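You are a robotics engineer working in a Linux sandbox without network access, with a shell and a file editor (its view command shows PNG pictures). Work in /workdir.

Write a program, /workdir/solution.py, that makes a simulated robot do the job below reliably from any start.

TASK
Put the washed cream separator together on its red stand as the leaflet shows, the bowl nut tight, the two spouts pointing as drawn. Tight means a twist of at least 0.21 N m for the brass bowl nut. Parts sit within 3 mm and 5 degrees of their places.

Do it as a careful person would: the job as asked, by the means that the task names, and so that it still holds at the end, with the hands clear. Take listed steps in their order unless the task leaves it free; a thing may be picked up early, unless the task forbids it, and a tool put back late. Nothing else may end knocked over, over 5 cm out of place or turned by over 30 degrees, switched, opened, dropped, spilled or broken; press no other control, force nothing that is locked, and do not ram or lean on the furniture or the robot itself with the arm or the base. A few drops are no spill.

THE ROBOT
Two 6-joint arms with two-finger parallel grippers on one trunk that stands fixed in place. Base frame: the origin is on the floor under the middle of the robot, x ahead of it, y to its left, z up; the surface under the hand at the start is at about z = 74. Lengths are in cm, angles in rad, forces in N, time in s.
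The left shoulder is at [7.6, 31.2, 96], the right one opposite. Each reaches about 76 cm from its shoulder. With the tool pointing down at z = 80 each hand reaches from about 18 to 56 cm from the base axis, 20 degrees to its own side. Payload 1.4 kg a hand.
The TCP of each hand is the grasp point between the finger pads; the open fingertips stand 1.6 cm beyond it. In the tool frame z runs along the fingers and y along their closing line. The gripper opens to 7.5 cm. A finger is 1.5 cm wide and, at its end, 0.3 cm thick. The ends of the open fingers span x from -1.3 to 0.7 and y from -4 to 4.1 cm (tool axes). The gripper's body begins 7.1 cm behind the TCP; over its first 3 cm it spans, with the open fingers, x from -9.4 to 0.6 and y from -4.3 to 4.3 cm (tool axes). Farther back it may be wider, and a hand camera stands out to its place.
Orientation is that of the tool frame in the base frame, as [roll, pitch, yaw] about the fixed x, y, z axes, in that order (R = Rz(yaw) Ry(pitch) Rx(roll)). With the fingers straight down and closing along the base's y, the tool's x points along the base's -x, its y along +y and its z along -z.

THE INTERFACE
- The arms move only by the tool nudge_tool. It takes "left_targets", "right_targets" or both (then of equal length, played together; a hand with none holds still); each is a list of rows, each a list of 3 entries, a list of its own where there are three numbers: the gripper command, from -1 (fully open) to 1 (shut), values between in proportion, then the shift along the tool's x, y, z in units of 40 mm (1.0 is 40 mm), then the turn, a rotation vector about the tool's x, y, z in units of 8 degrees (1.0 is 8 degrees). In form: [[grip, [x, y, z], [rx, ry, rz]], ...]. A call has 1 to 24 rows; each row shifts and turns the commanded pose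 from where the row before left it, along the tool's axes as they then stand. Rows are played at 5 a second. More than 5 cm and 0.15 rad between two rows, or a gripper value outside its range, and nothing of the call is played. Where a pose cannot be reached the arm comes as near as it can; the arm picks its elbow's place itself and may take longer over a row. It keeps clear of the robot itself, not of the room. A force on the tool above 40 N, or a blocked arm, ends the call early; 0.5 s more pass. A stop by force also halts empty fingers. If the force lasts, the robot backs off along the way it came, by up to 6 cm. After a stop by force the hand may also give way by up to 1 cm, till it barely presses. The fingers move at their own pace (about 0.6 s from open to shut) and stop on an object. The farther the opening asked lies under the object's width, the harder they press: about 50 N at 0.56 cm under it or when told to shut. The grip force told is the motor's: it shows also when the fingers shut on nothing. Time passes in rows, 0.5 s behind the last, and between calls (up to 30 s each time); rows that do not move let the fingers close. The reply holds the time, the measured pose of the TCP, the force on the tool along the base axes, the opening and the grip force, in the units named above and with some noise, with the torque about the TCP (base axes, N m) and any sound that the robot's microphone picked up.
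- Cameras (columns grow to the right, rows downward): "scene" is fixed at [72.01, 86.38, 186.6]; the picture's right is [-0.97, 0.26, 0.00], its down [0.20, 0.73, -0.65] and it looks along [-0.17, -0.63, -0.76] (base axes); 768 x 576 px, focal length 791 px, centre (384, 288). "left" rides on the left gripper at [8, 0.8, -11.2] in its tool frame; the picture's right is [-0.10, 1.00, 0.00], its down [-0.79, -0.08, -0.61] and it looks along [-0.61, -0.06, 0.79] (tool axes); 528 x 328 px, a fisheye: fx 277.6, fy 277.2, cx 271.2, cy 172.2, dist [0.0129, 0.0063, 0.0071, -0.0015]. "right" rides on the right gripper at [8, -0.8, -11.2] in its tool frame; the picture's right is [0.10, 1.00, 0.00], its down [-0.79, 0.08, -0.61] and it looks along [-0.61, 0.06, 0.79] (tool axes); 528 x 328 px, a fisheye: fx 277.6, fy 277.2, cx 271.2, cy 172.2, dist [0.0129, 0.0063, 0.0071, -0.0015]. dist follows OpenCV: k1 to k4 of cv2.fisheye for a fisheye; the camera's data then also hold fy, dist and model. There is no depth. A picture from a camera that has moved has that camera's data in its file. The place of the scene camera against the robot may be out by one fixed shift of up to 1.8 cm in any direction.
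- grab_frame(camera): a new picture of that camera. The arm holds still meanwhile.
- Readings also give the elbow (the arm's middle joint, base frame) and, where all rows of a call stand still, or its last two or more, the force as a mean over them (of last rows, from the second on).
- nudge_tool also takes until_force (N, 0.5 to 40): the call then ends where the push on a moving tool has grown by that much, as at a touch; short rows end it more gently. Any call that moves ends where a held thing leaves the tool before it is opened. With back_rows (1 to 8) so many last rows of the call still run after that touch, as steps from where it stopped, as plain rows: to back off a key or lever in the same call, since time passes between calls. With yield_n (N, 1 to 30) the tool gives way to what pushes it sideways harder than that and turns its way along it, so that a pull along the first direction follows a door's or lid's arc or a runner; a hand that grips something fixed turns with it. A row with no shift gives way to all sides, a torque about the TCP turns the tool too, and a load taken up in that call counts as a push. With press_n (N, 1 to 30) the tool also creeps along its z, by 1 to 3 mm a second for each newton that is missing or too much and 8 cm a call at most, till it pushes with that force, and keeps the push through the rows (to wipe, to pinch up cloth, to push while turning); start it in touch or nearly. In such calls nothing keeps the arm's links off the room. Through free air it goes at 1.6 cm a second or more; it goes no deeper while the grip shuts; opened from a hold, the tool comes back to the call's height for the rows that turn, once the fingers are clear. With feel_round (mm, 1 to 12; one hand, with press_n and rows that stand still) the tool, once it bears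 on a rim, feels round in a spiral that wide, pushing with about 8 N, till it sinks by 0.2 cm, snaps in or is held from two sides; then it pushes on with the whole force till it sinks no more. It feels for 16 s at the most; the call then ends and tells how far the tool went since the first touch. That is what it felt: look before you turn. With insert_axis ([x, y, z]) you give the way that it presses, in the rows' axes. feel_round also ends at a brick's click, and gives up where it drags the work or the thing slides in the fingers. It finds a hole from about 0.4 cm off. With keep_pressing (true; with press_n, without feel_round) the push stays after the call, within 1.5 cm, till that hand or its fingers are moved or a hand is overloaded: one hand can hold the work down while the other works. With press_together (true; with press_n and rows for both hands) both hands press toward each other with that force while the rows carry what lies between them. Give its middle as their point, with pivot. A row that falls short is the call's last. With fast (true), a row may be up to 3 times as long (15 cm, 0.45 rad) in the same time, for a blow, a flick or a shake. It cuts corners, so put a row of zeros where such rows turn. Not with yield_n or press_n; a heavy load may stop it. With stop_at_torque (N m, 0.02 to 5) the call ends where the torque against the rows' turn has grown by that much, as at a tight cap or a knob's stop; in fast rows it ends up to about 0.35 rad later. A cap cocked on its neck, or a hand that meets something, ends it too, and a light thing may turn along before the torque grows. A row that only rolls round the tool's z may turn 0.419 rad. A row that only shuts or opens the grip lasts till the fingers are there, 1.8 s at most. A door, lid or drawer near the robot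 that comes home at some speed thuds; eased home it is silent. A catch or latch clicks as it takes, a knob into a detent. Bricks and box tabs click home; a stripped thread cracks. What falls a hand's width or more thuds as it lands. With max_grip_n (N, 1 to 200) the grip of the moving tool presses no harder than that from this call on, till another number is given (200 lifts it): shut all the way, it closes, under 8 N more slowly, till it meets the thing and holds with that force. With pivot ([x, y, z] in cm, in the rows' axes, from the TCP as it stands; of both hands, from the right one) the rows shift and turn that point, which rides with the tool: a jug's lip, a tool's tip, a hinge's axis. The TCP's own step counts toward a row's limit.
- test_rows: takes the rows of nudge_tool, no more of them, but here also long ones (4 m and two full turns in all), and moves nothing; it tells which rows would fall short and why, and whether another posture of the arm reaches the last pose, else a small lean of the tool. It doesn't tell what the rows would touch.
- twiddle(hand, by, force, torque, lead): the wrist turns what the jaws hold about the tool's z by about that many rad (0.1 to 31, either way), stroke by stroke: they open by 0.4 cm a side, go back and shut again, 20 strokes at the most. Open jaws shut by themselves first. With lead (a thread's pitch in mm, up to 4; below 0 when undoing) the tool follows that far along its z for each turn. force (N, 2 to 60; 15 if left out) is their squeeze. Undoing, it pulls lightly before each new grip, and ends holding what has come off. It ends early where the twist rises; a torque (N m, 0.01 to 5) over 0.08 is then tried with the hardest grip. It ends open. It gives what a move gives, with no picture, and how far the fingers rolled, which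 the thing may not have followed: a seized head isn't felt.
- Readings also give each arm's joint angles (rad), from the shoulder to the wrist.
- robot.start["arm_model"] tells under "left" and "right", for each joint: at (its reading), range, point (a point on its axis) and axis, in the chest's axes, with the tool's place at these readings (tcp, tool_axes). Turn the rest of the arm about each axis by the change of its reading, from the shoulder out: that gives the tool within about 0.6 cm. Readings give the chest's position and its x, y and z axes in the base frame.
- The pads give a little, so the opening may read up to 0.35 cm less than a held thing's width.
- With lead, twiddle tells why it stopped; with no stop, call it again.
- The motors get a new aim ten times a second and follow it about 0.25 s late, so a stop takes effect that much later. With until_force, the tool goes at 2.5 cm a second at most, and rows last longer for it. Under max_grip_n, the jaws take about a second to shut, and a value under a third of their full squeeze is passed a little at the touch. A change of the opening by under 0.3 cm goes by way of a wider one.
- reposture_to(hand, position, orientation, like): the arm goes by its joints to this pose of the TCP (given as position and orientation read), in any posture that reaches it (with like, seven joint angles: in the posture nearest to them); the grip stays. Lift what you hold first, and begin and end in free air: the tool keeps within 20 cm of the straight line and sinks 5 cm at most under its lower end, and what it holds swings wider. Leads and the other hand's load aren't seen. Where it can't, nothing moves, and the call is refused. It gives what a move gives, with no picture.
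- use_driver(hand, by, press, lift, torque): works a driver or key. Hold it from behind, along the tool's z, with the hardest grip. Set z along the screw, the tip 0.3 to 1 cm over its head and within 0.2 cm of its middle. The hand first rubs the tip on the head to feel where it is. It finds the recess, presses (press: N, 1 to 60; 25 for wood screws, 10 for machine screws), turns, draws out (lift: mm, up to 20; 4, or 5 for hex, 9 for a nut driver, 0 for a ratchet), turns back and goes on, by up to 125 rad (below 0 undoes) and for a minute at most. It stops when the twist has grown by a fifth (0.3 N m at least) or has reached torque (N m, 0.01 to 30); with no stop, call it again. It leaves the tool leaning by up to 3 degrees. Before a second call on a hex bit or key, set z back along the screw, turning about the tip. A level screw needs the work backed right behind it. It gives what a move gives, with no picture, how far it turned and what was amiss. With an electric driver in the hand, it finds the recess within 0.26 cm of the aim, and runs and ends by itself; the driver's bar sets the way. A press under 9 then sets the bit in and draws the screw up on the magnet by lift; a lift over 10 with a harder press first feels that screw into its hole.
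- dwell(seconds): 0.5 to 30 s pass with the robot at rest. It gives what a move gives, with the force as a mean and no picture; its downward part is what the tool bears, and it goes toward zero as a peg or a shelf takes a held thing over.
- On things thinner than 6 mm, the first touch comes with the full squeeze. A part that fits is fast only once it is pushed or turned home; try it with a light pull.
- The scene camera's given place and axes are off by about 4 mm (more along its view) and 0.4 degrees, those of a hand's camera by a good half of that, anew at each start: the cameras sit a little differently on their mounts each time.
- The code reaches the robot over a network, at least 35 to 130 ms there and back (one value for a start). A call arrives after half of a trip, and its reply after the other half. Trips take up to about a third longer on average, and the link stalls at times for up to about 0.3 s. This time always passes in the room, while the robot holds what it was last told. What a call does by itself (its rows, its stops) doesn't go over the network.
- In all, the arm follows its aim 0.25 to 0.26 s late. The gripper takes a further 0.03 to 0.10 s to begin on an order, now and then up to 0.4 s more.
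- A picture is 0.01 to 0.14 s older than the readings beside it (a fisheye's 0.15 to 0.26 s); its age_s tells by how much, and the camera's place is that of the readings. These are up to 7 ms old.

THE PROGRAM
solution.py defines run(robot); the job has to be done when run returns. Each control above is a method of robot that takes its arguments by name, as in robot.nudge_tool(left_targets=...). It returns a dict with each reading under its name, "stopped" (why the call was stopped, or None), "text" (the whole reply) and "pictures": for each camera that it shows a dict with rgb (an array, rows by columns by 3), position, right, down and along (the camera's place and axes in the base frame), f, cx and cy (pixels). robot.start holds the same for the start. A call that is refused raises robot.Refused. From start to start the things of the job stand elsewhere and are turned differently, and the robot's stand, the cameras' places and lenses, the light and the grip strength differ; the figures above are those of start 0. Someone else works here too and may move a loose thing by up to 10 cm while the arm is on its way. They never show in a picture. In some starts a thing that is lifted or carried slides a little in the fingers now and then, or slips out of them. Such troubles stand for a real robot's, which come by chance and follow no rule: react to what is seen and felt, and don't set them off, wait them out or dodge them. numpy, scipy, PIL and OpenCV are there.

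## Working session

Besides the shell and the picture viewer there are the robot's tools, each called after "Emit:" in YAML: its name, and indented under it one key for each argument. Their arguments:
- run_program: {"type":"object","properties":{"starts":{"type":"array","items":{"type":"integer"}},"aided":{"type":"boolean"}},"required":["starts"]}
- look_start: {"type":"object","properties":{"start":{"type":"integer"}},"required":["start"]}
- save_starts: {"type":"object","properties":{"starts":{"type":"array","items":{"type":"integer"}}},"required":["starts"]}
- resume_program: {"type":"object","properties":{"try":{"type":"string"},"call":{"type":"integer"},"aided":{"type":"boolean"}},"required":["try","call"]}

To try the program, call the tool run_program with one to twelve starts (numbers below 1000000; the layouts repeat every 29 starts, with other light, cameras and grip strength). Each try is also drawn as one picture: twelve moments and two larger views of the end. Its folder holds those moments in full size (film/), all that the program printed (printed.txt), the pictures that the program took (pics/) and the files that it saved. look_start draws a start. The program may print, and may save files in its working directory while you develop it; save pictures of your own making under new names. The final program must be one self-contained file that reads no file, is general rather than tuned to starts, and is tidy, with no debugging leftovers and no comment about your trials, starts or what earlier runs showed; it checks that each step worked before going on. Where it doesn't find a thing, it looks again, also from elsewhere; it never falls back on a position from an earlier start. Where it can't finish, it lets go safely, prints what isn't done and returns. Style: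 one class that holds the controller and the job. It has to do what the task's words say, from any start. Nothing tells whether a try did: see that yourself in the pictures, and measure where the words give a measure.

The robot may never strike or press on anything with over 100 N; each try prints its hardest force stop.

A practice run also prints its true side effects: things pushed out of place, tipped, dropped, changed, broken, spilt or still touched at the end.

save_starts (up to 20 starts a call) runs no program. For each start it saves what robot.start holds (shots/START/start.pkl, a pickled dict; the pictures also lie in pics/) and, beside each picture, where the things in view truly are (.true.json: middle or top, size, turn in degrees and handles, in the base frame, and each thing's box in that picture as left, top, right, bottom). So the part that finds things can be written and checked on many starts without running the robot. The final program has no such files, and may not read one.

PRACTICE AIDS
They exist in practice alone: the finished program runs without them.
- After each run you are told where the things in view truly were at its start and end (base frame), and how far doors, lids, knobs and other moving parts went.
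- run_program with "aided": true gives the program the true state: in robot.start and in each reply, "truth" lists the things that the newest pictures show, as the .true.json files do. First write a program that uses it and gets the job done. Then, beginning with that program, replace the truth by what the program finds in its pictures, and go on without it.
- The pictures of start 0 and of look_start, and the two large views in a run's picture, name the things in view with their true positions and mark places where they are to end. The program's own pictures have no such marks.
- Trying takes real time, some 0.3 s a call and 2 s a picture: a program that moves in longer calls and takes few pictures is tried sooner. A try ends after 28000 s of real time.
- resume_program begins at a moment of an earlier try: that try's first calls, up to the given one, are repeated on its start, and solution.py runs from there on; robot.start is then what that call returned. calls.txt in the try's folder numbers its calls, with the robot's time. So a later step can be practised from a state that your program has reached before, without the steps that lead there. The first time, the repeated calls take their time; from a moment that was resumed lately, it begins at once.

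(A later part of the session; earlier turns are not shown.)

```bash
cd /workdir; wc -l src/*; cat src/a_*.py
```

```text
   260 src/a_geom.py
   373 src/b_vision.py
   477 src/c_filter.py
   128 src/d_find.py
   202 src/e_plan.py
    99 src/f_motion.py
   381 src/g_job.py
  1920 total
"""Puts the cream separator together on its red stand.

Every part is a turned shape of known profile. Its outline is fitted to the edges in the
pictures, and one Kalman filter holds the places of the parts together with the errors of
the arms and cameras. Lengths are in cm, angles in rad; poses are 4 x 4 matrices.
"""
from collections import Counter
from copy import copy
from functools import partial
from itertools import product
from types import SimpleNamespace as Record

import cv2
import numpy as np
from scipy.spatial import ConvexHull
from scipy.spatial.distance import cdist
from scipy.spatial.transform import Rotation

UP = np.array([0.0, 0.0, 1.0])
DEG = np.pi / 180
TABLE = 74.0
HANDS = ("left", "right")
SIDE = {"left": 1, "right": -1}
OTHER = {"left": "right", "right": "left"}
SPOT_GRID = (60, 140)
SPOTS = np.mgrid[20:80, -80:60, TABLE:TABLE + 1].reshape(3, -1).T


# ---------------------------------------------------------------- poses

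def vector(*parts):
    """Puts numbers, or arrays of the first one's shape, side by side along a new last axis."""
    out = np.empty(np.shape(parts[0]) + (len(parts),))
    for k, part in enumerate(parts):
        out[..., k] = part
    return out


def dot(a, b):
    return np.einsum("...i,...i", a, b)


def cross(a, b):
    x, y, z, u, v, w = a[..., 0], a[..., 1], a[..., 2], b[..., 0], b[..., 1], b[..., 2]
    return vector(y * w - z * v, z * u - x * w, x * v - y * u)


def norm(v):
    return np.sqrt(dot(v, v))


def unit(v):
    return v / (norm(v)[..., None] + 1e-12)


def wrap(angle):
    return (angle + np.pi) % (2 * np.pi) - np.pi


def heading(angle):
    """The level unit vector at this azimuth."""
    return vector(np.cos(angle), np.sin(angle), 0)


def azimuth(v):
    return np.arctan2(v[..., 1], v[..., 0])


def spin(turn):
    return Rotation.from_rotvec(turn).as_matrix()


def pose(place=(0, 0, 0), axes=np.eye(3)):
    place = np.asarray(place, float)
    out = np.zeros(np.broadcast(place[..., 0], axes[..., 0, 0]).shape + (4, 4))
    out[..., :3, :3], out[..., :3, 3], out[..., 3, 3] = axes, place, 1
    return out


def inverse(frame):
    return np.linalg.inv(frame)


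def transform(frame, points):
    return np.atleast_2d(points) @ np.swapaxes(frame[..., :3, :3], -1, -2) + frame[..., None, :3, 3]


def stepped(frame, step):
    """The pose shifted by step[:3] and turned about its own origin by step[3:]."""
    return pose(frame[..., :3, 3] + step[..., :3], spin(step[..., 3:]) @ frame[..., :3, :3])


def step_between(start, end):
    turn = Rotation.from_matrix(end[..., :3, :3] @ np.swapaxes(start[..., :3, :3], -1, -2))
    return np.concatenate([end[..., :3, 3] - start[..., :3, 3], turn.as_rotvec()], -1)


def raised(frame, height):
    return pose(height * UP) @ frame


def lean(frame):
    """The angle between a part's axis and the vertical."""
    return np.arccos(np.clip(frame[2, 2], -1, 1))


def turned_about(frame, centre, angle):
    """The pose turned about the vertical through centre."""
    return pose(centre, spin(np.multiply.outer(angle, UP))) @ pose(-centre) @ frame


def level_gap(a, b):
    return norm((a - b)[..., :2])


def gap_to_spheres(points, centres, radii):
    """How far each point is from the nearest of these spheres, up to 9 cm."""
    low, high = centres.min(0) - np.max(radii), centres.max(0) + np.max(radii)
    gaps = np.full(points.shape[:-1], 9.0)
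    near = norm(points - np.clip(points, low, high)) < 9
    gaps[near] = (cdist(points[near], centres) - radii).min(1, initial=9)
    return gaps


def line(start, end):
    """Closely spaced poses along the straight way between two poses."""
    return stepped(start, np.linspace(0, 1, 25)[:, None] * step_between(start, end))


def leg_length(leg):
    """The length of a way, with a turn of one radian counting as 12 cm."""
    steps = step_between(leg[:-1], leg[1:])
    return norm(steps * [1, 1, 1, 12, 12, 12]).sum()


def bearing_of(tool):
    return azimuth(tool[..., :3, 1]) - np.pi / 2


def tool_axes(bearing, tilt):
    """Fingers that close level and lean from straight down by tilt towards bearing."""
    bearing, tilt = np.broadcast_arrays(np.asarray(bearing, float), np.asarray(tilt, float))
    along = np.sin(tilt)[..., None] * heading(bearing) - np.cos(tilt)[..., None] * UP
    across = heading(bearing + np.pi / 2)
    return vector(cross(across, along), across, along)


# ---------------------------------------------------------------- the arms

SHOULDER, UPPER_ARM, FOREARM, WRIST, HAND, TCP_OFFSET = 2.0, 26.4, 25.23, 7.38, 16.64, 4.42
JOINT_LOW = np.array([-2.55, -1.53, 0.0, -1.295, -1.53, -2.059])
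JOINT_HIGH = np.array([2.55, 2.05, 2.81, 1.776, 1.53, 2.059])


def arm_base(hand):
    return np.array([6.0, 30.0 * SIDE[hand], 96.0])


def joints_for(hand, tool):
    """Swing, shoulder, elbow, wrist pitch, wrist yaw and roll for a pose, and the spare reach."""
    x, z = tool[..., :3, 0], tool[..., :3, 2]
    knuckle = tool[..., :3, 3] - TCP_OFFSET * x - HAND * z - arm_base(hand)
    swing = azimuth(knuckle)
    out, across = heading(swing), heading(swing + np.pi / 2)
    pitch = wrap(np.arctan2(dot(z, out), z[..., 2]) - 2) + 2
    reach = np.hypot(knuckle[..., 0], knuckle[..., 1]) - SHOULDER - WRIST * np.sin(pitch)
    rise = knuckle[..., 2] - WRIST * np.cos(pitch)
    span = np.hypot(reach, rise)
    elbow = np.arccos(np.clip((span ** 2 - UPPER_ARM ** 2 - FOREARM ** 2) / (2 * UPPER_ARM * FOREARM), -1, 1))
    shoulder = np.arctan2(reach, rise) - np.arctan2(FOREARM * np.sin(elbow), UPPER_ARM + FOREARM * np.cos(elbow))
    unrolled = np.cos(pitch)[..., None] * out - np.sin(pitch)[..., None] * UP
    roll = np.arctan2(dot(x, cross(z, unrolled)), dot(x, unrolled))
    yaw = np.arcsin(np.clip(dot(z, across), -1, 1))
    return vector(swing, shoulder, elbow, pitch - shoulder - elbow, yaw, roll), UPPER_ARM + FOREARM - span


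def arm_chain(hand, joints):
    """The tool's pose, and the places of shoulder, elbow, wrist and knuckle."""
    out, across = heading(joints[..., 0]), heading(joints[..., 0] + np.pi / 2)
    places, slope = [arm_base(hand) + SHOULDER * out], 0
    for k, length in enumerate((UPPER_ARM, FOREARM, WRIST)):
        slope = slope + joints[..., k + 1, None]
        link = np.sin(slope) * out + np.cos(slope) * UP
        places.append(places[-1] + length * link)
    yaw, roll = joints[..., 4:5], joints[..., 5:6]
    z = np.cos(yaw) * link + np.sin(yaw) * across
    unrolled = cross(across, link)
    x = np.cos(roll) * unrolled + np.sin(roll) * cross(z, unrolled)
    return pose(places[-1] + HAND * z + TCP_OFFSET * x, vector(x, cross(z, x), z)), places


def joint_errors(hand, joints, errors):
    """How far the joints stand from their readings.

    errors holds six fixed offsets, six rates of sag under the arm's weight, and a shift of the
    tool. The joints' share of that shift grows as the elbow straightens.
    """
    tool, (shoulder, elbow, wrist, knuckle) = arm_chain(hand, joints)
    masses = [(1.2, (shoulder + elbow) / 2), (0.9, (elbow + wrist) / 2), (0.4, knuckle),
              (0.7, knuckle + 7 * tool[..., :3, 2])]
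    across = heading(joints[..., 0] + np.pi / 2)
    axes = [across, across, across, cross(across, unit(knuckle - wrist))]
    loads = np.zeros(joints.shape)
    for k, (hinge, axis) in enumerate(zip((shoulder, elbow, wrist, knuckle), axes)):
        lever = sum(mass * (centre - hinge) for mass, centre in masses[k:])
        loads[..., k + 1] = dot(cross(lever, -0.0981 * UP), axis)
    share = wrap(joints_for(hand, pose(1e-3 * errors[..., 12:15]) @ tool)[0] - joints) / 1e-3
    share -= share[..., 2:3] / (1 + (joints[..., 2:3] / 0.09) ** 2) * np.array([0, -0.5, 1, -0.5, 0, 0])
    return errors[..., :6] + errors[..., 6:12] * loads + share


# The finger's cross-sections as (z, x of its back, thickness), and the hand behind it as spheres.
FINGER_SECTIONS = ((1.45, -.5, .3), (.7, -1.2, .4), (-.2, -2, .55), (-1.2, -3, .8), (-2.3, -4, 1.1),
                   (-3.3, -5.1, 1.5), (-4.4, -6.7, 2), (-6, -9.6, 2.7))
PALM_SPHERES = ([(x, y, -7.5, 1.6) for x in (-8, -5.6, -3.2, -.8) for y in (-3, 0, 3)]
                + [(-4.4, 0, z, 3.2) for z in (-10.5, -13.5, -16.6)] + [(-8, 0, -9.6, 1.9)]
                + [(x, 0, -11.6, 1.1) for x in (0, 2, 4, 6)])
PLATFORM = np.array([(-8, -43.5, 60), (17.8, 43.5, 87.5)])


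def arm_spheres(hand, tool, opening):
    """Centres and radii of spheres that fill fingers, hand, camera, wrist and arm, and which are fingers."""
    fingers = [(x, side * (opening + thick) / 2, z, thick / 2) for z, back, thick in FINGER_SECTIONS for side in (-1, 1)
               for x in np.linspace(0.55 - thick / 2, back + thick / 2, round((0.55 - back) / max(thick, 0.8)) + 1)]
    spheres = np.array(fingers + PALM_SPHERES + [(8, 0.8 * SIDE[hand], -11.6, 1.7)])
    joints = joints_for(hand, tool)[0]
    shoulder, elbow, wrist, knuckle = arm_chain(hand, joints)[1]
    motor = knuckle - 6.3 * cross(heading(joints[..., 0] + np.pi / 2), unit(knuckle - wrist))
    links = ([motor] + [wrist + share * (elbow - wrist) for share in np.linspace(0, 1, 6)]
             + [elbow + share * (shoulder - elbow) for share in np.linspace(0.2, 0.8, 4)])
    centres = np.concatenate([transform(tool, spheres[:, :3]), np.stack(links, -2)], -2)
    radii = np.r_[spheres[:, 3], [4.5] * len(links)]
    return centres, radii, np.arange(len(radii)) < len(fingers)


def sweep(hand, start, end):
    """Closely spaced poses along the way between two poses that follows the arm's swing."""
    base, ends = arm_base(hand), np.array([start, end])
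    swings = azimuth(ends[:, :3, 3] - base)
    bearings = swings + wrap(bearing_of(ends) - swings)
    shares = np.linspace(0, 1, 25)
    places = transform(pose(axes=spin(-swings[:, None] * UP)), (ends[:, :3, 3] - base)[:, None])[:, 0]
    path = line(*pose(places, spin(-bearings[:, None] * UP) @ ends[:, :3, :3]))
    swung, turned = (spin(np.interp(shares, (0, 1), angles)[:, None] * UP) for angles in (swings, bearings))
    return pose(base + (swung @ path[:, :3, 3:])[..., 0], turned @ path[:, :3, :3])


def closeness(gap, least, ample):
    """0 for an ample gap, 1 for the least one that will do, and more below that."""
    return np.maximum((ample - gap) / (ample - least), 0)


def crowding(centres, radii, other_arm):
    """How close each set of spheres comes to the other arm."""
    places, sizes, _ = other_arm
    return closeness(gap_to_spheres(centres, places, sizes) - radii, 0.5, 4).max(-1, initial=0)


def penalty(risk):
    return risk ** 2 + 20 * np.maximum(risk - 1, 0)
```

```bash
cd /workdir; cat src/b_*.py
```

```text
# ---------------------------------------------------------------- shapes

def turned(*profile):
    """A solid of revolution; its (radius, height) profile runs out along the foot, up and in again."""
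    profile = np.array(profile, float)
    sides = np.roll(profile, -1, 0) - profile
    bends = np.abs(wrap(azimuth(sides) - azimuth(np.roll(sides, 1, 0))))
    rims = np.flatnonzero((bends > 35 * DEG) & (profile[:, 0] > 0.25))
    filled = np.zeros((int(20 * profile[:, 1].max()) + 320, int(20 * profile[:, 0].max()) + 160), np.uint8)
    cv2.fillPoly(filled, [np.int32(np.round(20 * profile + [0, 160]))], 1)
    gaps = (cv2.distanceTransform(1 - filled, cv2.DIST_L2, 0) - cv2.distanceTransform(filled, cv2.DIST_L2, 0)) / 20
    return Record(profile=profile, sides=sides, rims=rims, radius=profile[:, 0].max(), height=profile[:, 1].max(),
                  gaps=gaps)


def gap_to(shape, radii, heights):
    """How far points at these radii and heights are from a solid, up to 8 cm."""
    rows, columns = shape.gaps.shape
    return shape.gaps[np.clip(20 * heights + 160.5, 0, rows - 1).astype(int),
                      np.minimum(20 * radii + 0.5, columns - 1).astype(int)]


SHAPES = {
    "stand": turned((0, 0), (6.9, 0), (6.9, .68), (6.46, .6), (5.78, 6.2), (5.74, 6.55), (5.56, 6.82), (5.26, 6.95),
                    (4.5, 6.97), (4.51, 7.5), (3.99, 7.53), (4, 6.98), (1.4, 6.97), (1.4, 7.76), (.33, 7.76),
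                    (.33, 8.5), (.24, 8.72), (0, 8.8)),
    "base": turned((0, 0), (3.5, 0), (3.5, .83), (2.8, .82), (2.8, 1.19), (.6, 1.2), (.6, 8.26), (.41, 8.81),
                   (.31, 8.81), (.31, 7), (0, 7)),
    "ring": turned((2.9, .02), (3.25, .02), (3.25, .46), (2.9, .46)),
    "holder": turned((0, 0), (2.7, 0), (1.44, 1.8), (.89, 1.8), (.88, 4.3), (.8, 4.6), (.63, 4.6), (.63, 1), (0, 1)),
    "silver disc": turned((0, 0), (2.7, 0), (1.46, 1.83), (.92, 1.83), (.92, .2), (0, .2)),
    "brass disc": turned((0, 0), (2.7, 0), (1.44, 1.8), (1.24, 1.8), (1.24, 2.8), (.94, 2.8), (.94, .2), (0, .2)),
    "hood": turned((0, 0), (3.2, 0), (3.2, 2.94), (1.69, 5.18), (1.69, 6), (.6, 6), (.6, 4), (0, 4)),
    "nut": turned((.62, 0), (1.39, 0), (1.39, 1.3), (.62, 1.3)),
    "white spout": turned((4.7, 0), (5, 0), (5, 4.55), (5.8, 4.55), (5.8, 6.6), (5.5, 6.6), (5.5, 4.8), (4.2, 4.8),
                          (4.2, 5.45), (3.9, 5.5), (3.9, 4.5), (4.7, 4.5)),
    "yellow spout": turned((2.6, 0), (5.2, 0), (5.2, .62), (5.8, .62), (5.79, 4), (5.46, 4), (5.48, .9), (2.9, .92),
                           (2.9, 1.5), (2.6, 1.5)),
    "chamber": turned((0, 0), (5.2, 0), (5.2, .62), (5.8, .62), (5.8, 3.58), (5.46, 3.58), (5.46, 1.02), (3.1, 1.02),
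                      (3.1, 1.68), (2.78, 1.58), (2.76, 1.02), (0, 1.02)),
    "float": turned((0, 0), (2.38, 0), (2.57, .17), (2.6, 1.79), (2.42, 2), (0, 2)),
    "tank": turned((0, 0), (5.2, 0), (5.2, .6), (5.7, .6), (7.35, 2.58), (7.52, 3), (8.54, 8.36), (8.25, 8.47),
                   (7.24, 3.07), (7.07, 2.69), (5.44, 1.05), (1.1, 1.05), (1.1, 2.85), (.72, 2.85), (.6, 2.6),
                   (.6, .9), (0, .9)),
    "plug": turned((0, 0), (.55, 0), (.55, 7.6), (1.08, 7.6), (1.08, 9.5), (0, 9.5)),
}

# What some parts lie on when they are laid out: a peg of the drying board, its socket, or two rails.
PEG = turned((0, 0), (4.6, 0), (4.6, 1.3), (1.1, 1.3), (1.1, 4.3), (.7, 4.3), (.7, 5.2), (0, 5.2))
RESTS = {"silver disc": PEG, "brass disc": PEG,
         "plug": turned((0, 0), (4.6, 0), (4.6, 1.3), (1.05, 1.3), (1.05, 4.1), (0, 4.1)),
         "ring": turned((0, 0), (4.5, 0), (4.5, 1.1), (0, 1.1))}

# A spout's pipe: points along its axis, and its radius.
PIPES = {"white spout": (np.linspace((6.4, 0, 5.55), (11.2, 0, 4.95), 12), 0.78),
         "yellow spout": (np.linspace((6.4, 0, 2.15), (11.2, 0, 1.5), 12), 0.7)}

# The ranges of redness, blueness and lightness against the table.
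COLOURS = {
    "grey": ((.09, .19), (.07, .24), (-.8, 2)), "brass": ((.22, .52), (-1.6, -.35), (-1.2, 2)),
    "blue": ((-.8, -.12), (.35, 1), (-1.2, 1)), "orange": ((.6, 1.3), (-1, -.2), (-.8, 1)),
    "red": ((.45, 1.6), (0, .45), (-1.8, .3)), "black": ((0, .3), (-.02, .4), (-3, -.55)),
    "white": ((.08, .2), (0, .24), (-.15, 2)), "table": ((-.02, .02), (-.03, .03), (-.6, .4)),
}
LOOKS = {kind: Record(colour=colour, foot=foot) for kind, colour, foot in (
    ("stand", "red", 0), ("chamber", "blue", 0), ("yellow spout", "brass", 0), ("tank", "grey", 0),
    ("white spout", "grey", 0), ("float", "orange", 0), ("brass disc", "brass", 2.8), ("base", "grey", 0),
    ("hood", "grey", 0), ("silver disc", "grey", 2.8), ("holder", "grey", 0), ("ring", "black", 1.4),
    ("plug", "black", 1.7), ("nut", "brass", 0))}

# One finger as (x, outward from its pad, z) in tool axes: the lines that its camera sees, and its bulk.
FINGER_LINES = (np.array([(-3.18, 0, -2.2), (-2.02, 0, -.3), (-.32, 0, 1.65)]),
                np.array([(.6, .31, .98), (.65, .49, -.3), (.7, .68, -1.5), (.75, 1.39, -3.3), (.8, 1.95, -4.8)]))
FINGER_FACES = ConvexHull([(.7, -.1, 1.75), (-.45, -.1, 1.75), (.7, .4, 1.75), (-2.2, -.1, -.2), (-6, -.1, -5),
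                           (.9, -.1, -5), (.9, 2.2, -5), (-3, 2.2, -5)]).equations
PALM_FACES = ConvexHull([(x, y, z) for x in (-9.4, 1.2) for y in (-6.5, 6.5) for z in (-8, -4.6)]).equations


def behind_turned(shape, points, eye):
    """Whether the solid stands between each point and the eye, all in its own frame."""
    length = norm(eye - points)[:, None]
    way = (eye - points) / length
    rise = np.where(np.abs(shape.sides[:, 1]) < 1e-3, 1e-3, shape.sides[:, 1])
    slope = shape.sides[:, 0] / rise
    radius, growth = shape.profile[:, 0] + slope * (points[:, 2:] - shape.profile[:, 1]), slope * way[:, 2:]
    a = (way[:, :2] ** 2).sum(1, keepdims=True) - growth ** 2 + 1e-12
    b = (points[:, :2] * way[:, :2]).sum(1, keepdims=True) - radius * growth
    square = b * b - a * ((points[:, :2] ** 2).sum(1, keepdims=True) - radius ** 2)
    t = (np.array([-1, 1])[:, None, None] * np.sqrt(np.maximum(square, 0)) - b) / a
    share = (points[:, 2:] + t * way[:, 2:] - shape.profile[:, 1]) / rise
    return ((square > 0) & (t > 0.06) & (t < length) & (share >= 0) & (share <= 1)).any((0, 2))


def behind_convex(faces, points, eye):
    start = points @ faces[:, :3].T + faces[:, 3]
    end = faces[:, :3] @ eye + faces[:, 3]
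    crossing = start / np.where(np.abs(start - end) < 1e-9, 1e-9, start - end)
    enter = np.where(start > end, crossing, 0).max(1)
    leave = np.where(start > end, 1, crossing).min(1)
    return np.maximum(enter, 0) < np.minimum(leave, 1)


def behind_gripper(width, points, eye):
    """Whether palm or fingers hide points given in tool axes."""
    hidden = behind_convex(PALM_FACES, points, eye)
    for mirror in np.array([(1, 1, 1), (1, -1, 1)]):
        pad = np.array([0, width / 2, 0])
        hidden |= behind_convex(FINGER_FACES, points * mirror - pad, eye * mirror - pad)
    return hidden


def divide(lengths, spacing, least):
    """Cuts lines of these lengths into pieces: for the middle of each piece, its line and its share of that line."""
    counts = np.maximum(least, (lengths / spacing).astype(int))
    lines = np.repeat(np.arange(len(counts)), counts)
    return lines, (np.arange(len(lines)) + 0.5 - (np.cumsum(counts) - counts)[lines]) / counts[lines]


def turned_outline(shape, eye, spacing):
    """Points along the rims and silhouette that the eye sees, with their directions, in the solid's frame."""
    rims, turns = divide(2 * np.pi * shape.profile[shape.rims, 0], spacing, 8)
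    steep = np.flatnonzero((shape.sides[:, 1] >= 0.25) & (shape.profile[:, 0] > 0))
    (radii, heights), (widenings, rises) = shape.profile[steep].T, shape.sides[steep].T
    cosines = (radii + widenings / rises * (eye[2] - heights)) / (np.hypot(eye[0], eye[1]) + 1e-6)
    sides, shares = divide(np.repeat(np.hypot(widenings, rises), 2), spacing, np.repeat(np.abs(cosines) < 1, 2))
    grazing = np.abs(cosines[sides // 2]) < 1
    sides, shares, signs = sides[grazing] // 2, shares[grazing, None], 2 * (sides[grazing] % 2) - 1
    outs = heading(azimuth(eye) + np.r_[2 * np.pi * turns, signs * np.arccos(cosines[sides])])
    profile = np.vstack([shape.profile[shape.rims[rims]], shape.profile[steep[sides]] + shares * shape.sides[steep[sides]]])
    slopes = unit(shape.sides[steep[sides]])
    points = profile[:, :1] * outs + profile[:, 1:] * UP
    directions = np.vstack([cross(UP, outs[:len(rims)]), slopes[:, :1] * outs[len(rims):] + slopes[:, 1:] * UP])
    seen = ~behind_turned(shape, points + 0.02 * outs * (directions[:, 2:] != 0), eye)
    return points[seen], directions[seen]


def mark_outline(kind, eyes):
    """The mark that shows which way a thing faces: the stand's label or a spout's pipe, both along its x.

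    For each eye, gives its outline with directions, points on it and points beside it, in the thing's frame.
    """
    if kind == "stand":
        def on_side(angles, heights):
            return (6.75 - 0.107 * heights)[:, None] * heading(angles * DEG) + heights[:, None] * UP
        ends, heights = np.repeat([-1.0, 1.0], 12), np.tile(np.linspace(3.3, 5, 12), 2)
        mark = [on_side(33.5 * ends, heights), np.tile(UP, (24, 1)), on_side(ends * np.tile([31, 29, 15], 8), heights),
                on_side(ends * np.tile([36, 38, 42], 8), heights)]
        return np.broadcast_to(np.array(mark)[:, None], (4, len(eyes), 24, 3))
    axis, radius = PIPES[kind]
    axis, along = np.vstack([axis, axis]), unit(axis[-1] - axis[0])
    aside = radius * unit(cross(along, eyes[:, None] - axis)) * np.repeat([-1, 1], 12)[:, None]
    return np.array([axis + aside, along + 0 * aside, axis + 0.5 * aside, axis + 1.6 * aside])


def finger_outline(width):
    points, directions = [], []
    for line in FINGER_LINES:
        for start, end in zip(line, line[1:]):
            count = int(norm(end - start) / 0.15)
            shares = (np.arange(count)[:, None] + 0.5) / count
            for mirror in np.array([(1, 1, 1), (1, -1, 1)]):
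                points.append((start + shares * (end - start) + [0, width / 2, 0]) * mirror)
                directions.append(np.tile(unit(end - start) * mirror, (count, 1)))
    return np.vstack(points), np.vstack(directions)


# ---------------------------------------------------------------- pictures

def picture_pose(picture):
    axes = np.array([picture["right"], picture["down"], picture["along"]]).T
    return pose(picture["position"], Rotation.from_matrix(axes).as_matrix())


def make_view(picture):
    """A picture with its lens, its tones evened out, and its edge strength in eight directions."""
    tones = np.sqrt(picture["rgb"].astype(np.float32) + 4)
    tones *= 10 / np.median(tones)
    soft = cv2.GaussianBlur(tones, (0, 0), 1.0)
    dx, dy = cv2.Sobel(soft, cv2.CV_32F, 1, 0) / 8, cv2.Sobel(soft, cv2.CV_32F, 0, 1) / 8
    xx, xy, yy = dot(dx, dx), dot(dx, dy), dot(dy, dy)
    slopes = np.array([np.sqrt(np.abs(c * c * xx + 2 * c * s * xy + s * s * yy))
                       for c, s, _ in heading(np.arange(8) * np.pi / 8).tolist()])
    edges = np.uint8(255.5 - 51 / (np.maximum(slopes - np.roll(slopes, 4, 0), 0) + 0.2))
    return Record(rgb=picture["rgb"], tones=cv2.GaussianBlur(tones, (0, 0), 0.6), edges=edges,
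                  size=np.array(tones.shape[1::-1]), focal=np.array([picture["f"], picture.get("fy", picture["f"])]),
                  centre=np.array([picture["cx"], picture["cy"]]) - 0.5, fisheye=picture.get("dist"),
                  given=picture_pose(picture), pose=picture_pose(picture), colours={}, fits={}, found={})


def seen(view, thing):
    """True if the view showed the thing, False if it was missing there, None if it was out of sight."""
    return view.found.get(thing.slot.start)


def project(view, points):
    x, y, z = view.pose[:3, :3].T @ (points - view.pose[:3, 3]).reshape(-1, 3).T
    if view.fisheye is None:
        scale = 1 / np.maximum(z, 1e-3)
    else:
        off_axis = np.sqrt(x * x + y * y) + 1e-9
        angle = np.minimum(np.arctan2(off_axis, z), 1.5)
        scale = angle * np.polyval([*view.fisheye[::-1], 1], angle ** 2) / off_axis
    pixels = vector(x * scale * view.focal[0] + view.centre[0], y * scale * view.focal[1] + view.centre[1])
    return pixels.reshape(*points.shape[:-1], 2)


def in_picture(view, pixels, border=4):
    return ((pixels > border) & (pixels < view.size - 1 - border)).all(-1)


def sample(image, pixels):
    """The image between its pixels; pixels is a table of (column, row)."""
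    return cv2.remap(image, pixels.astype(np.float32), None, cv2.INTER_LINEAR, borderMode=cv2.BORDER_REPLICATE)


def edge_strength(view, pixels, normals):
    direction = np.round(azimuth(normals) * 8 / np.pi).astype(int) % 8
    column, row = (np.clip(pixels[..., k] + 0.5, 0, view.size[k] - 1).astype(int) for k in (0, 1))
    return view.edges.take((direction * view.size[1] + row) * view.size[0] + column) / 255


def outline_in(view, points, directions):
    """Where an outline falls in the picture, its normals there, and how its pixels follow a shift."""
    pixels, *shifted = project(view, points + 0.01 * np.eye(4, 3, -1)[:, None])
    flow = (vector(*shifted) - pixels[..., None]) / 0.01
    along = unit(np.einsum("nij,nj->ni", flow, directions))
    return pixels, along[:, ::-1] * [-1, 1], flow


def nearest_edges(view, pixels, normals, width):
    """How far along each normal the likeliest edge lies, and how clear it is (0 to 1)."""
    offsets = np.arange(-width - 1, width + 1.01, 0.5)
    line = pixels[:, None] + normals[:, None] * offsets[:, None]
    along = (normals[:, ::-1] * [-1, 1])[:, None]
    tones = sum(sample(view.tones, line + k * along) for k in (-1, 0, 1)) / 3
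    slope = norm(tones[:, 2:] - tones[:, :-2])
    left, middle, right, offsets = slope[:, :-2], slope[:, 1:-1], slope[:, 2:], offsets[2:-2]
    merit = ((middle >= right) & (middle > left)) * middle / (middle + 0.4) * np.exp(-1.4 * (offsets / width) ** 2)
    best = np.arange(len(pixels)), merit.argmax(1)
    left, middle, right, found = left[best], middle[best], right[best], merit[best] > 0
    distance = offsets[best[1]] + 0.25 * (left - right) / np.minimum(left - 2 * middle + right, -1e-6)
    return distance * found, found * middle ** 2 / (middle ** 2 + 0.09)


def body_flow(view, points, directions, origin):
    """An outline's pixels and normals, and how they follow a shift of the body and a turn about its origin."""
    pixels, normals, flow = outline_in(view, points, directions)
    flow = np.concatenate([flow, cross((points - origin)[:, None], flow)], -1)
    return pixels, normals, flow, np.einsum("ni,nij->nj", normals, flow)


def best_step(view, points, directions, origin, spread):
    """The step within the given covariance that lays an outline best onto the picture's edges."""
    thin = slice(None, None, max(1, len(points) // 100))
    pixels, normals, flow, slopes = body_flow(view, points[thin], directions[thin], origin)
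    root = np.linalg.cholesky(spread)
    gains, axes = np.linalg.eigh(root.T @ slopes.T @ slopes @ root / len(slopes))
    counts = np.minimum(2.5 * np.sqrt(np.maximum(gains[2:], 0)), (2, 5, 14, 20)).astype(int)
    grid = np.stack(np.meshgrid(*[np.arange(-n, n + 1) * 3 / (n + 0.5) for n in counts]), -1).reshape(-1, 4)
    grid = grid[(grid ** 2).sum(1) < 10]
    steps = grid @ (root @ axes[:, 2:]).T
    moved = pixels + (steps @ flow.reshape(-1, 6).T).reshape(len(steps), -1, 2)
    return steps[np.argmax(60 * edge_strength(view, moved, normals).mean(1) - 0.5 * (grid ** 2).sum(1))]


def fit_outline(view, trace, start, spread):
    """Fits a body's pose to the picture, from a guess and its covariance; None if too little shows.

    trace(pose) gives the body's visible outline. The score is the share of it that lies on edges.
    """
    points, directions = trace(start)
    if len(points) < 16:
        return None
    stiffness = np.linalg.inv(spread)
    step = best_step(view, points, directions, start[:3, 3], spread)
    for widths in ((4, 4, 3), (2.5, 2, 1.5)):
        traced = stepped(start, step)
        points, directions = trace(traced)
        if len(points) < 16:
            return None
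        for width in widths:
            found = stepped(start, step)
            since = found @ inverse(traced)
            pixels, normals, _, slopes = body_flow(view, transform(since, points), directions @ since[:3, :3].T,
                                                   found[:3, 3])
            distance, clarity = nearest_edges(view, pixels, normals, width)
            weights = clarity / (1 + (distance / (0.3 * width)) ** 2) / (0.15 + len(points) / 400)
            covariance = np.linalg.inv(stiffness + slopes.T @ (slopes * weights[:, None]))
            step = step + covariance @ (slopes.T @ (weights * distance) - stiffness @ step)
    score = np.mean(edge_strength(view, pixels, normals) * np.exp(-0.5 * (distance / 0.8) ** 2) * (clarity > 0))
    return Record(pose=stepped(start, step), step=step, covariance=covariance, score=score, points=len(points),
                  surprise=step @ stiffness @ step)


def tints(view):
    """Redness, blueness and lightness of each pixel against those of the green table."""
    logs = np.log(cv2.GaussianBlur(view.rgb.astype(np.float32), (0, 0), 0.8) + 6)
    values = np.stack([logs[..., 0] - logs[..., 1], logs[..., 2] - logs[..., 1], logs[..., 1]], -1)
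    pixels = project(view, np.mgrid[25:70, -45:45, TABLE:TABLE + 1].reshape(3, -1).T)
    table = sample(values, pixels[None])[0][in_picture(view, pixels)]
    green = table[(table[:, 0] < -0.02) & (table[:, 1] < -0.05)]
    if len(green) < 50:
        return values - np.float32([-0.14, -0.22, np.median(values[..., 2])])
    alike = norm((green[:, None] - green[::10]) * [1, 1, 0.15]) < 0.05
    return values - np.median(green[alike[:, alike.sum(0).argmax()]], 0)


def colour_map(view, colour):
    """How well each pixel fits the colour, from 0 to 1."""
    if not view.colours:
        view.tints = tints(view)
    if colour not in view.colours:
        low, high = np.float32(COLOURS[colour]).T
        beyond = np.maximum(np.maximum(low - view.tints, view.tints - high), 0) / np.float32([0.05, 0.05, 0.2])
        view.colours[colour] = np.uint8(255 * np.exp(-0.5 * dot(beyond, beyond)) + 0.5)
    return np.float32(view.colours[colour]) / 255


def surface_points(shape, count):
    """Points spread evenly over a solid."""
    areas = np.r_[0, np.cumsum(norm(shape.sides) * (shape.profile + shape.sides / 2)[:, 0])]
    marks = np.interp((np.arange(count) + 0.5) / count, areas / areas[-1], np.arange(len(areas)))
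    radius, height = (shape.profile[marks.astype(int)] + (marks % 1)[:, None] * shape.sides[marks.astype(int)]).T
    return radius[:, None] * heading(2.4 * np.arange(count)) + height[:, None] * UP


def outer_points(kind):
    """Points over a part, its rims and its pipe."""
    shape = SHAPES[kind]
    rims = [radius * heading(np.arange(12) * np.pi / 6) + height * UP
            for radius, height in shape.profile[[1, shape.profile[:, 0].argmax()]]]
    return np.vstack([surface_points(shape, 30), *rims, *PIPES.get(kind, ())[:1]])


def colour_share(view, colours, places, points):
    return np.concatenate([sample(colours, project(view, part[:, None] + points)).mean(1)
                           for part in np.array_split(places, len(places) // 9999 + 1)])


def likeness(view, colours, shape, places):
    """How much the picture looks like this solid standing at each of these neighbouring places."""
    eye = view.pose[:3, 3] - places.mean(0)
    inside, right, turns = 0.95 * surface_points(shape, 40), unit(cross(UP, eye)), np.arange(6)[:, None, None]
    beside = (inside + 0.7 * (np.cos(turns) * right + np.sin(turns) * cross(unit(eye), right))).reshape(-1, 3)
    beside = np.vstack([beside[~behind_turned(shape, 2 * beside - eye, eye)], (shape.radius + 1) * right])
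    beside = beside[::max(1, len(beside) // 24)]
    points, directions = turned_outline(shape, eye, max(0.2, shape.radius / 5))
    normals = outline_in(view, points + places.mean(0), directions)[1]
    pixels = project(view, places[:, None] + points)
    edges = (edge_strength(view, pixels, normals) * in_picture(view, pixels)).mean(1)
    return edges + 0.4 * (colour_share(view, colours, places, inside) - colour_share(view, colours, places, beside))


def likely_places(view, kind, foot, is_free):
    """The free places within reach where the picture looks like a thing of this kind, the likeliest first."""
    shape, colours = SHAPES[kind], colour_map(view, LOOKS[kind].colour)
    grid = np.mgrid[10:92:0.9, -100:85:0.9, :1].reshape(3, -1).T + (TABLE + foot) * UP
    grid = grid[(np.hypot(grid[:, 0] - 6, np.abs(grid[:, 1]) - 30) < 86) & is_free(grid)
                & in_picture(view, project(view, grid + shape.height / 2 * UP))
                & (norm(grid - view.pose[:3, 3]) < view.focal[0] / 3.9)]
    if not len(grid):
        return []
    inside = colour_share(view, colours, grid, 0.8 * surface_points(shape, 16))
    around = colour_share(view, colours, grid, (shape.radius + 1.5) * heading(np.arange(12) * np.pi / 6))
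    grid = grid[(inside > 0.3) & (around < inside + 0.1) & (around < 0.8)]
    blocks, fine = (grid[:, :2] // 4.5) @ [100, 1], np.mgrid[-0.3:0.4:0.3, -0.3:0.4:0.3, :1].reshape(3, -1).T
    found = []
    for block in np.unique(blocks):
        places = (grid[blocks == block, None] + fine).reshape(-1, 3)
        merits = likeness(view, colours, shape, places)
        found.append(Record(merit=merits.max(), place=places[merits.argmax()]))
    return sorted(found, key=lambda find: -find.merit)
```

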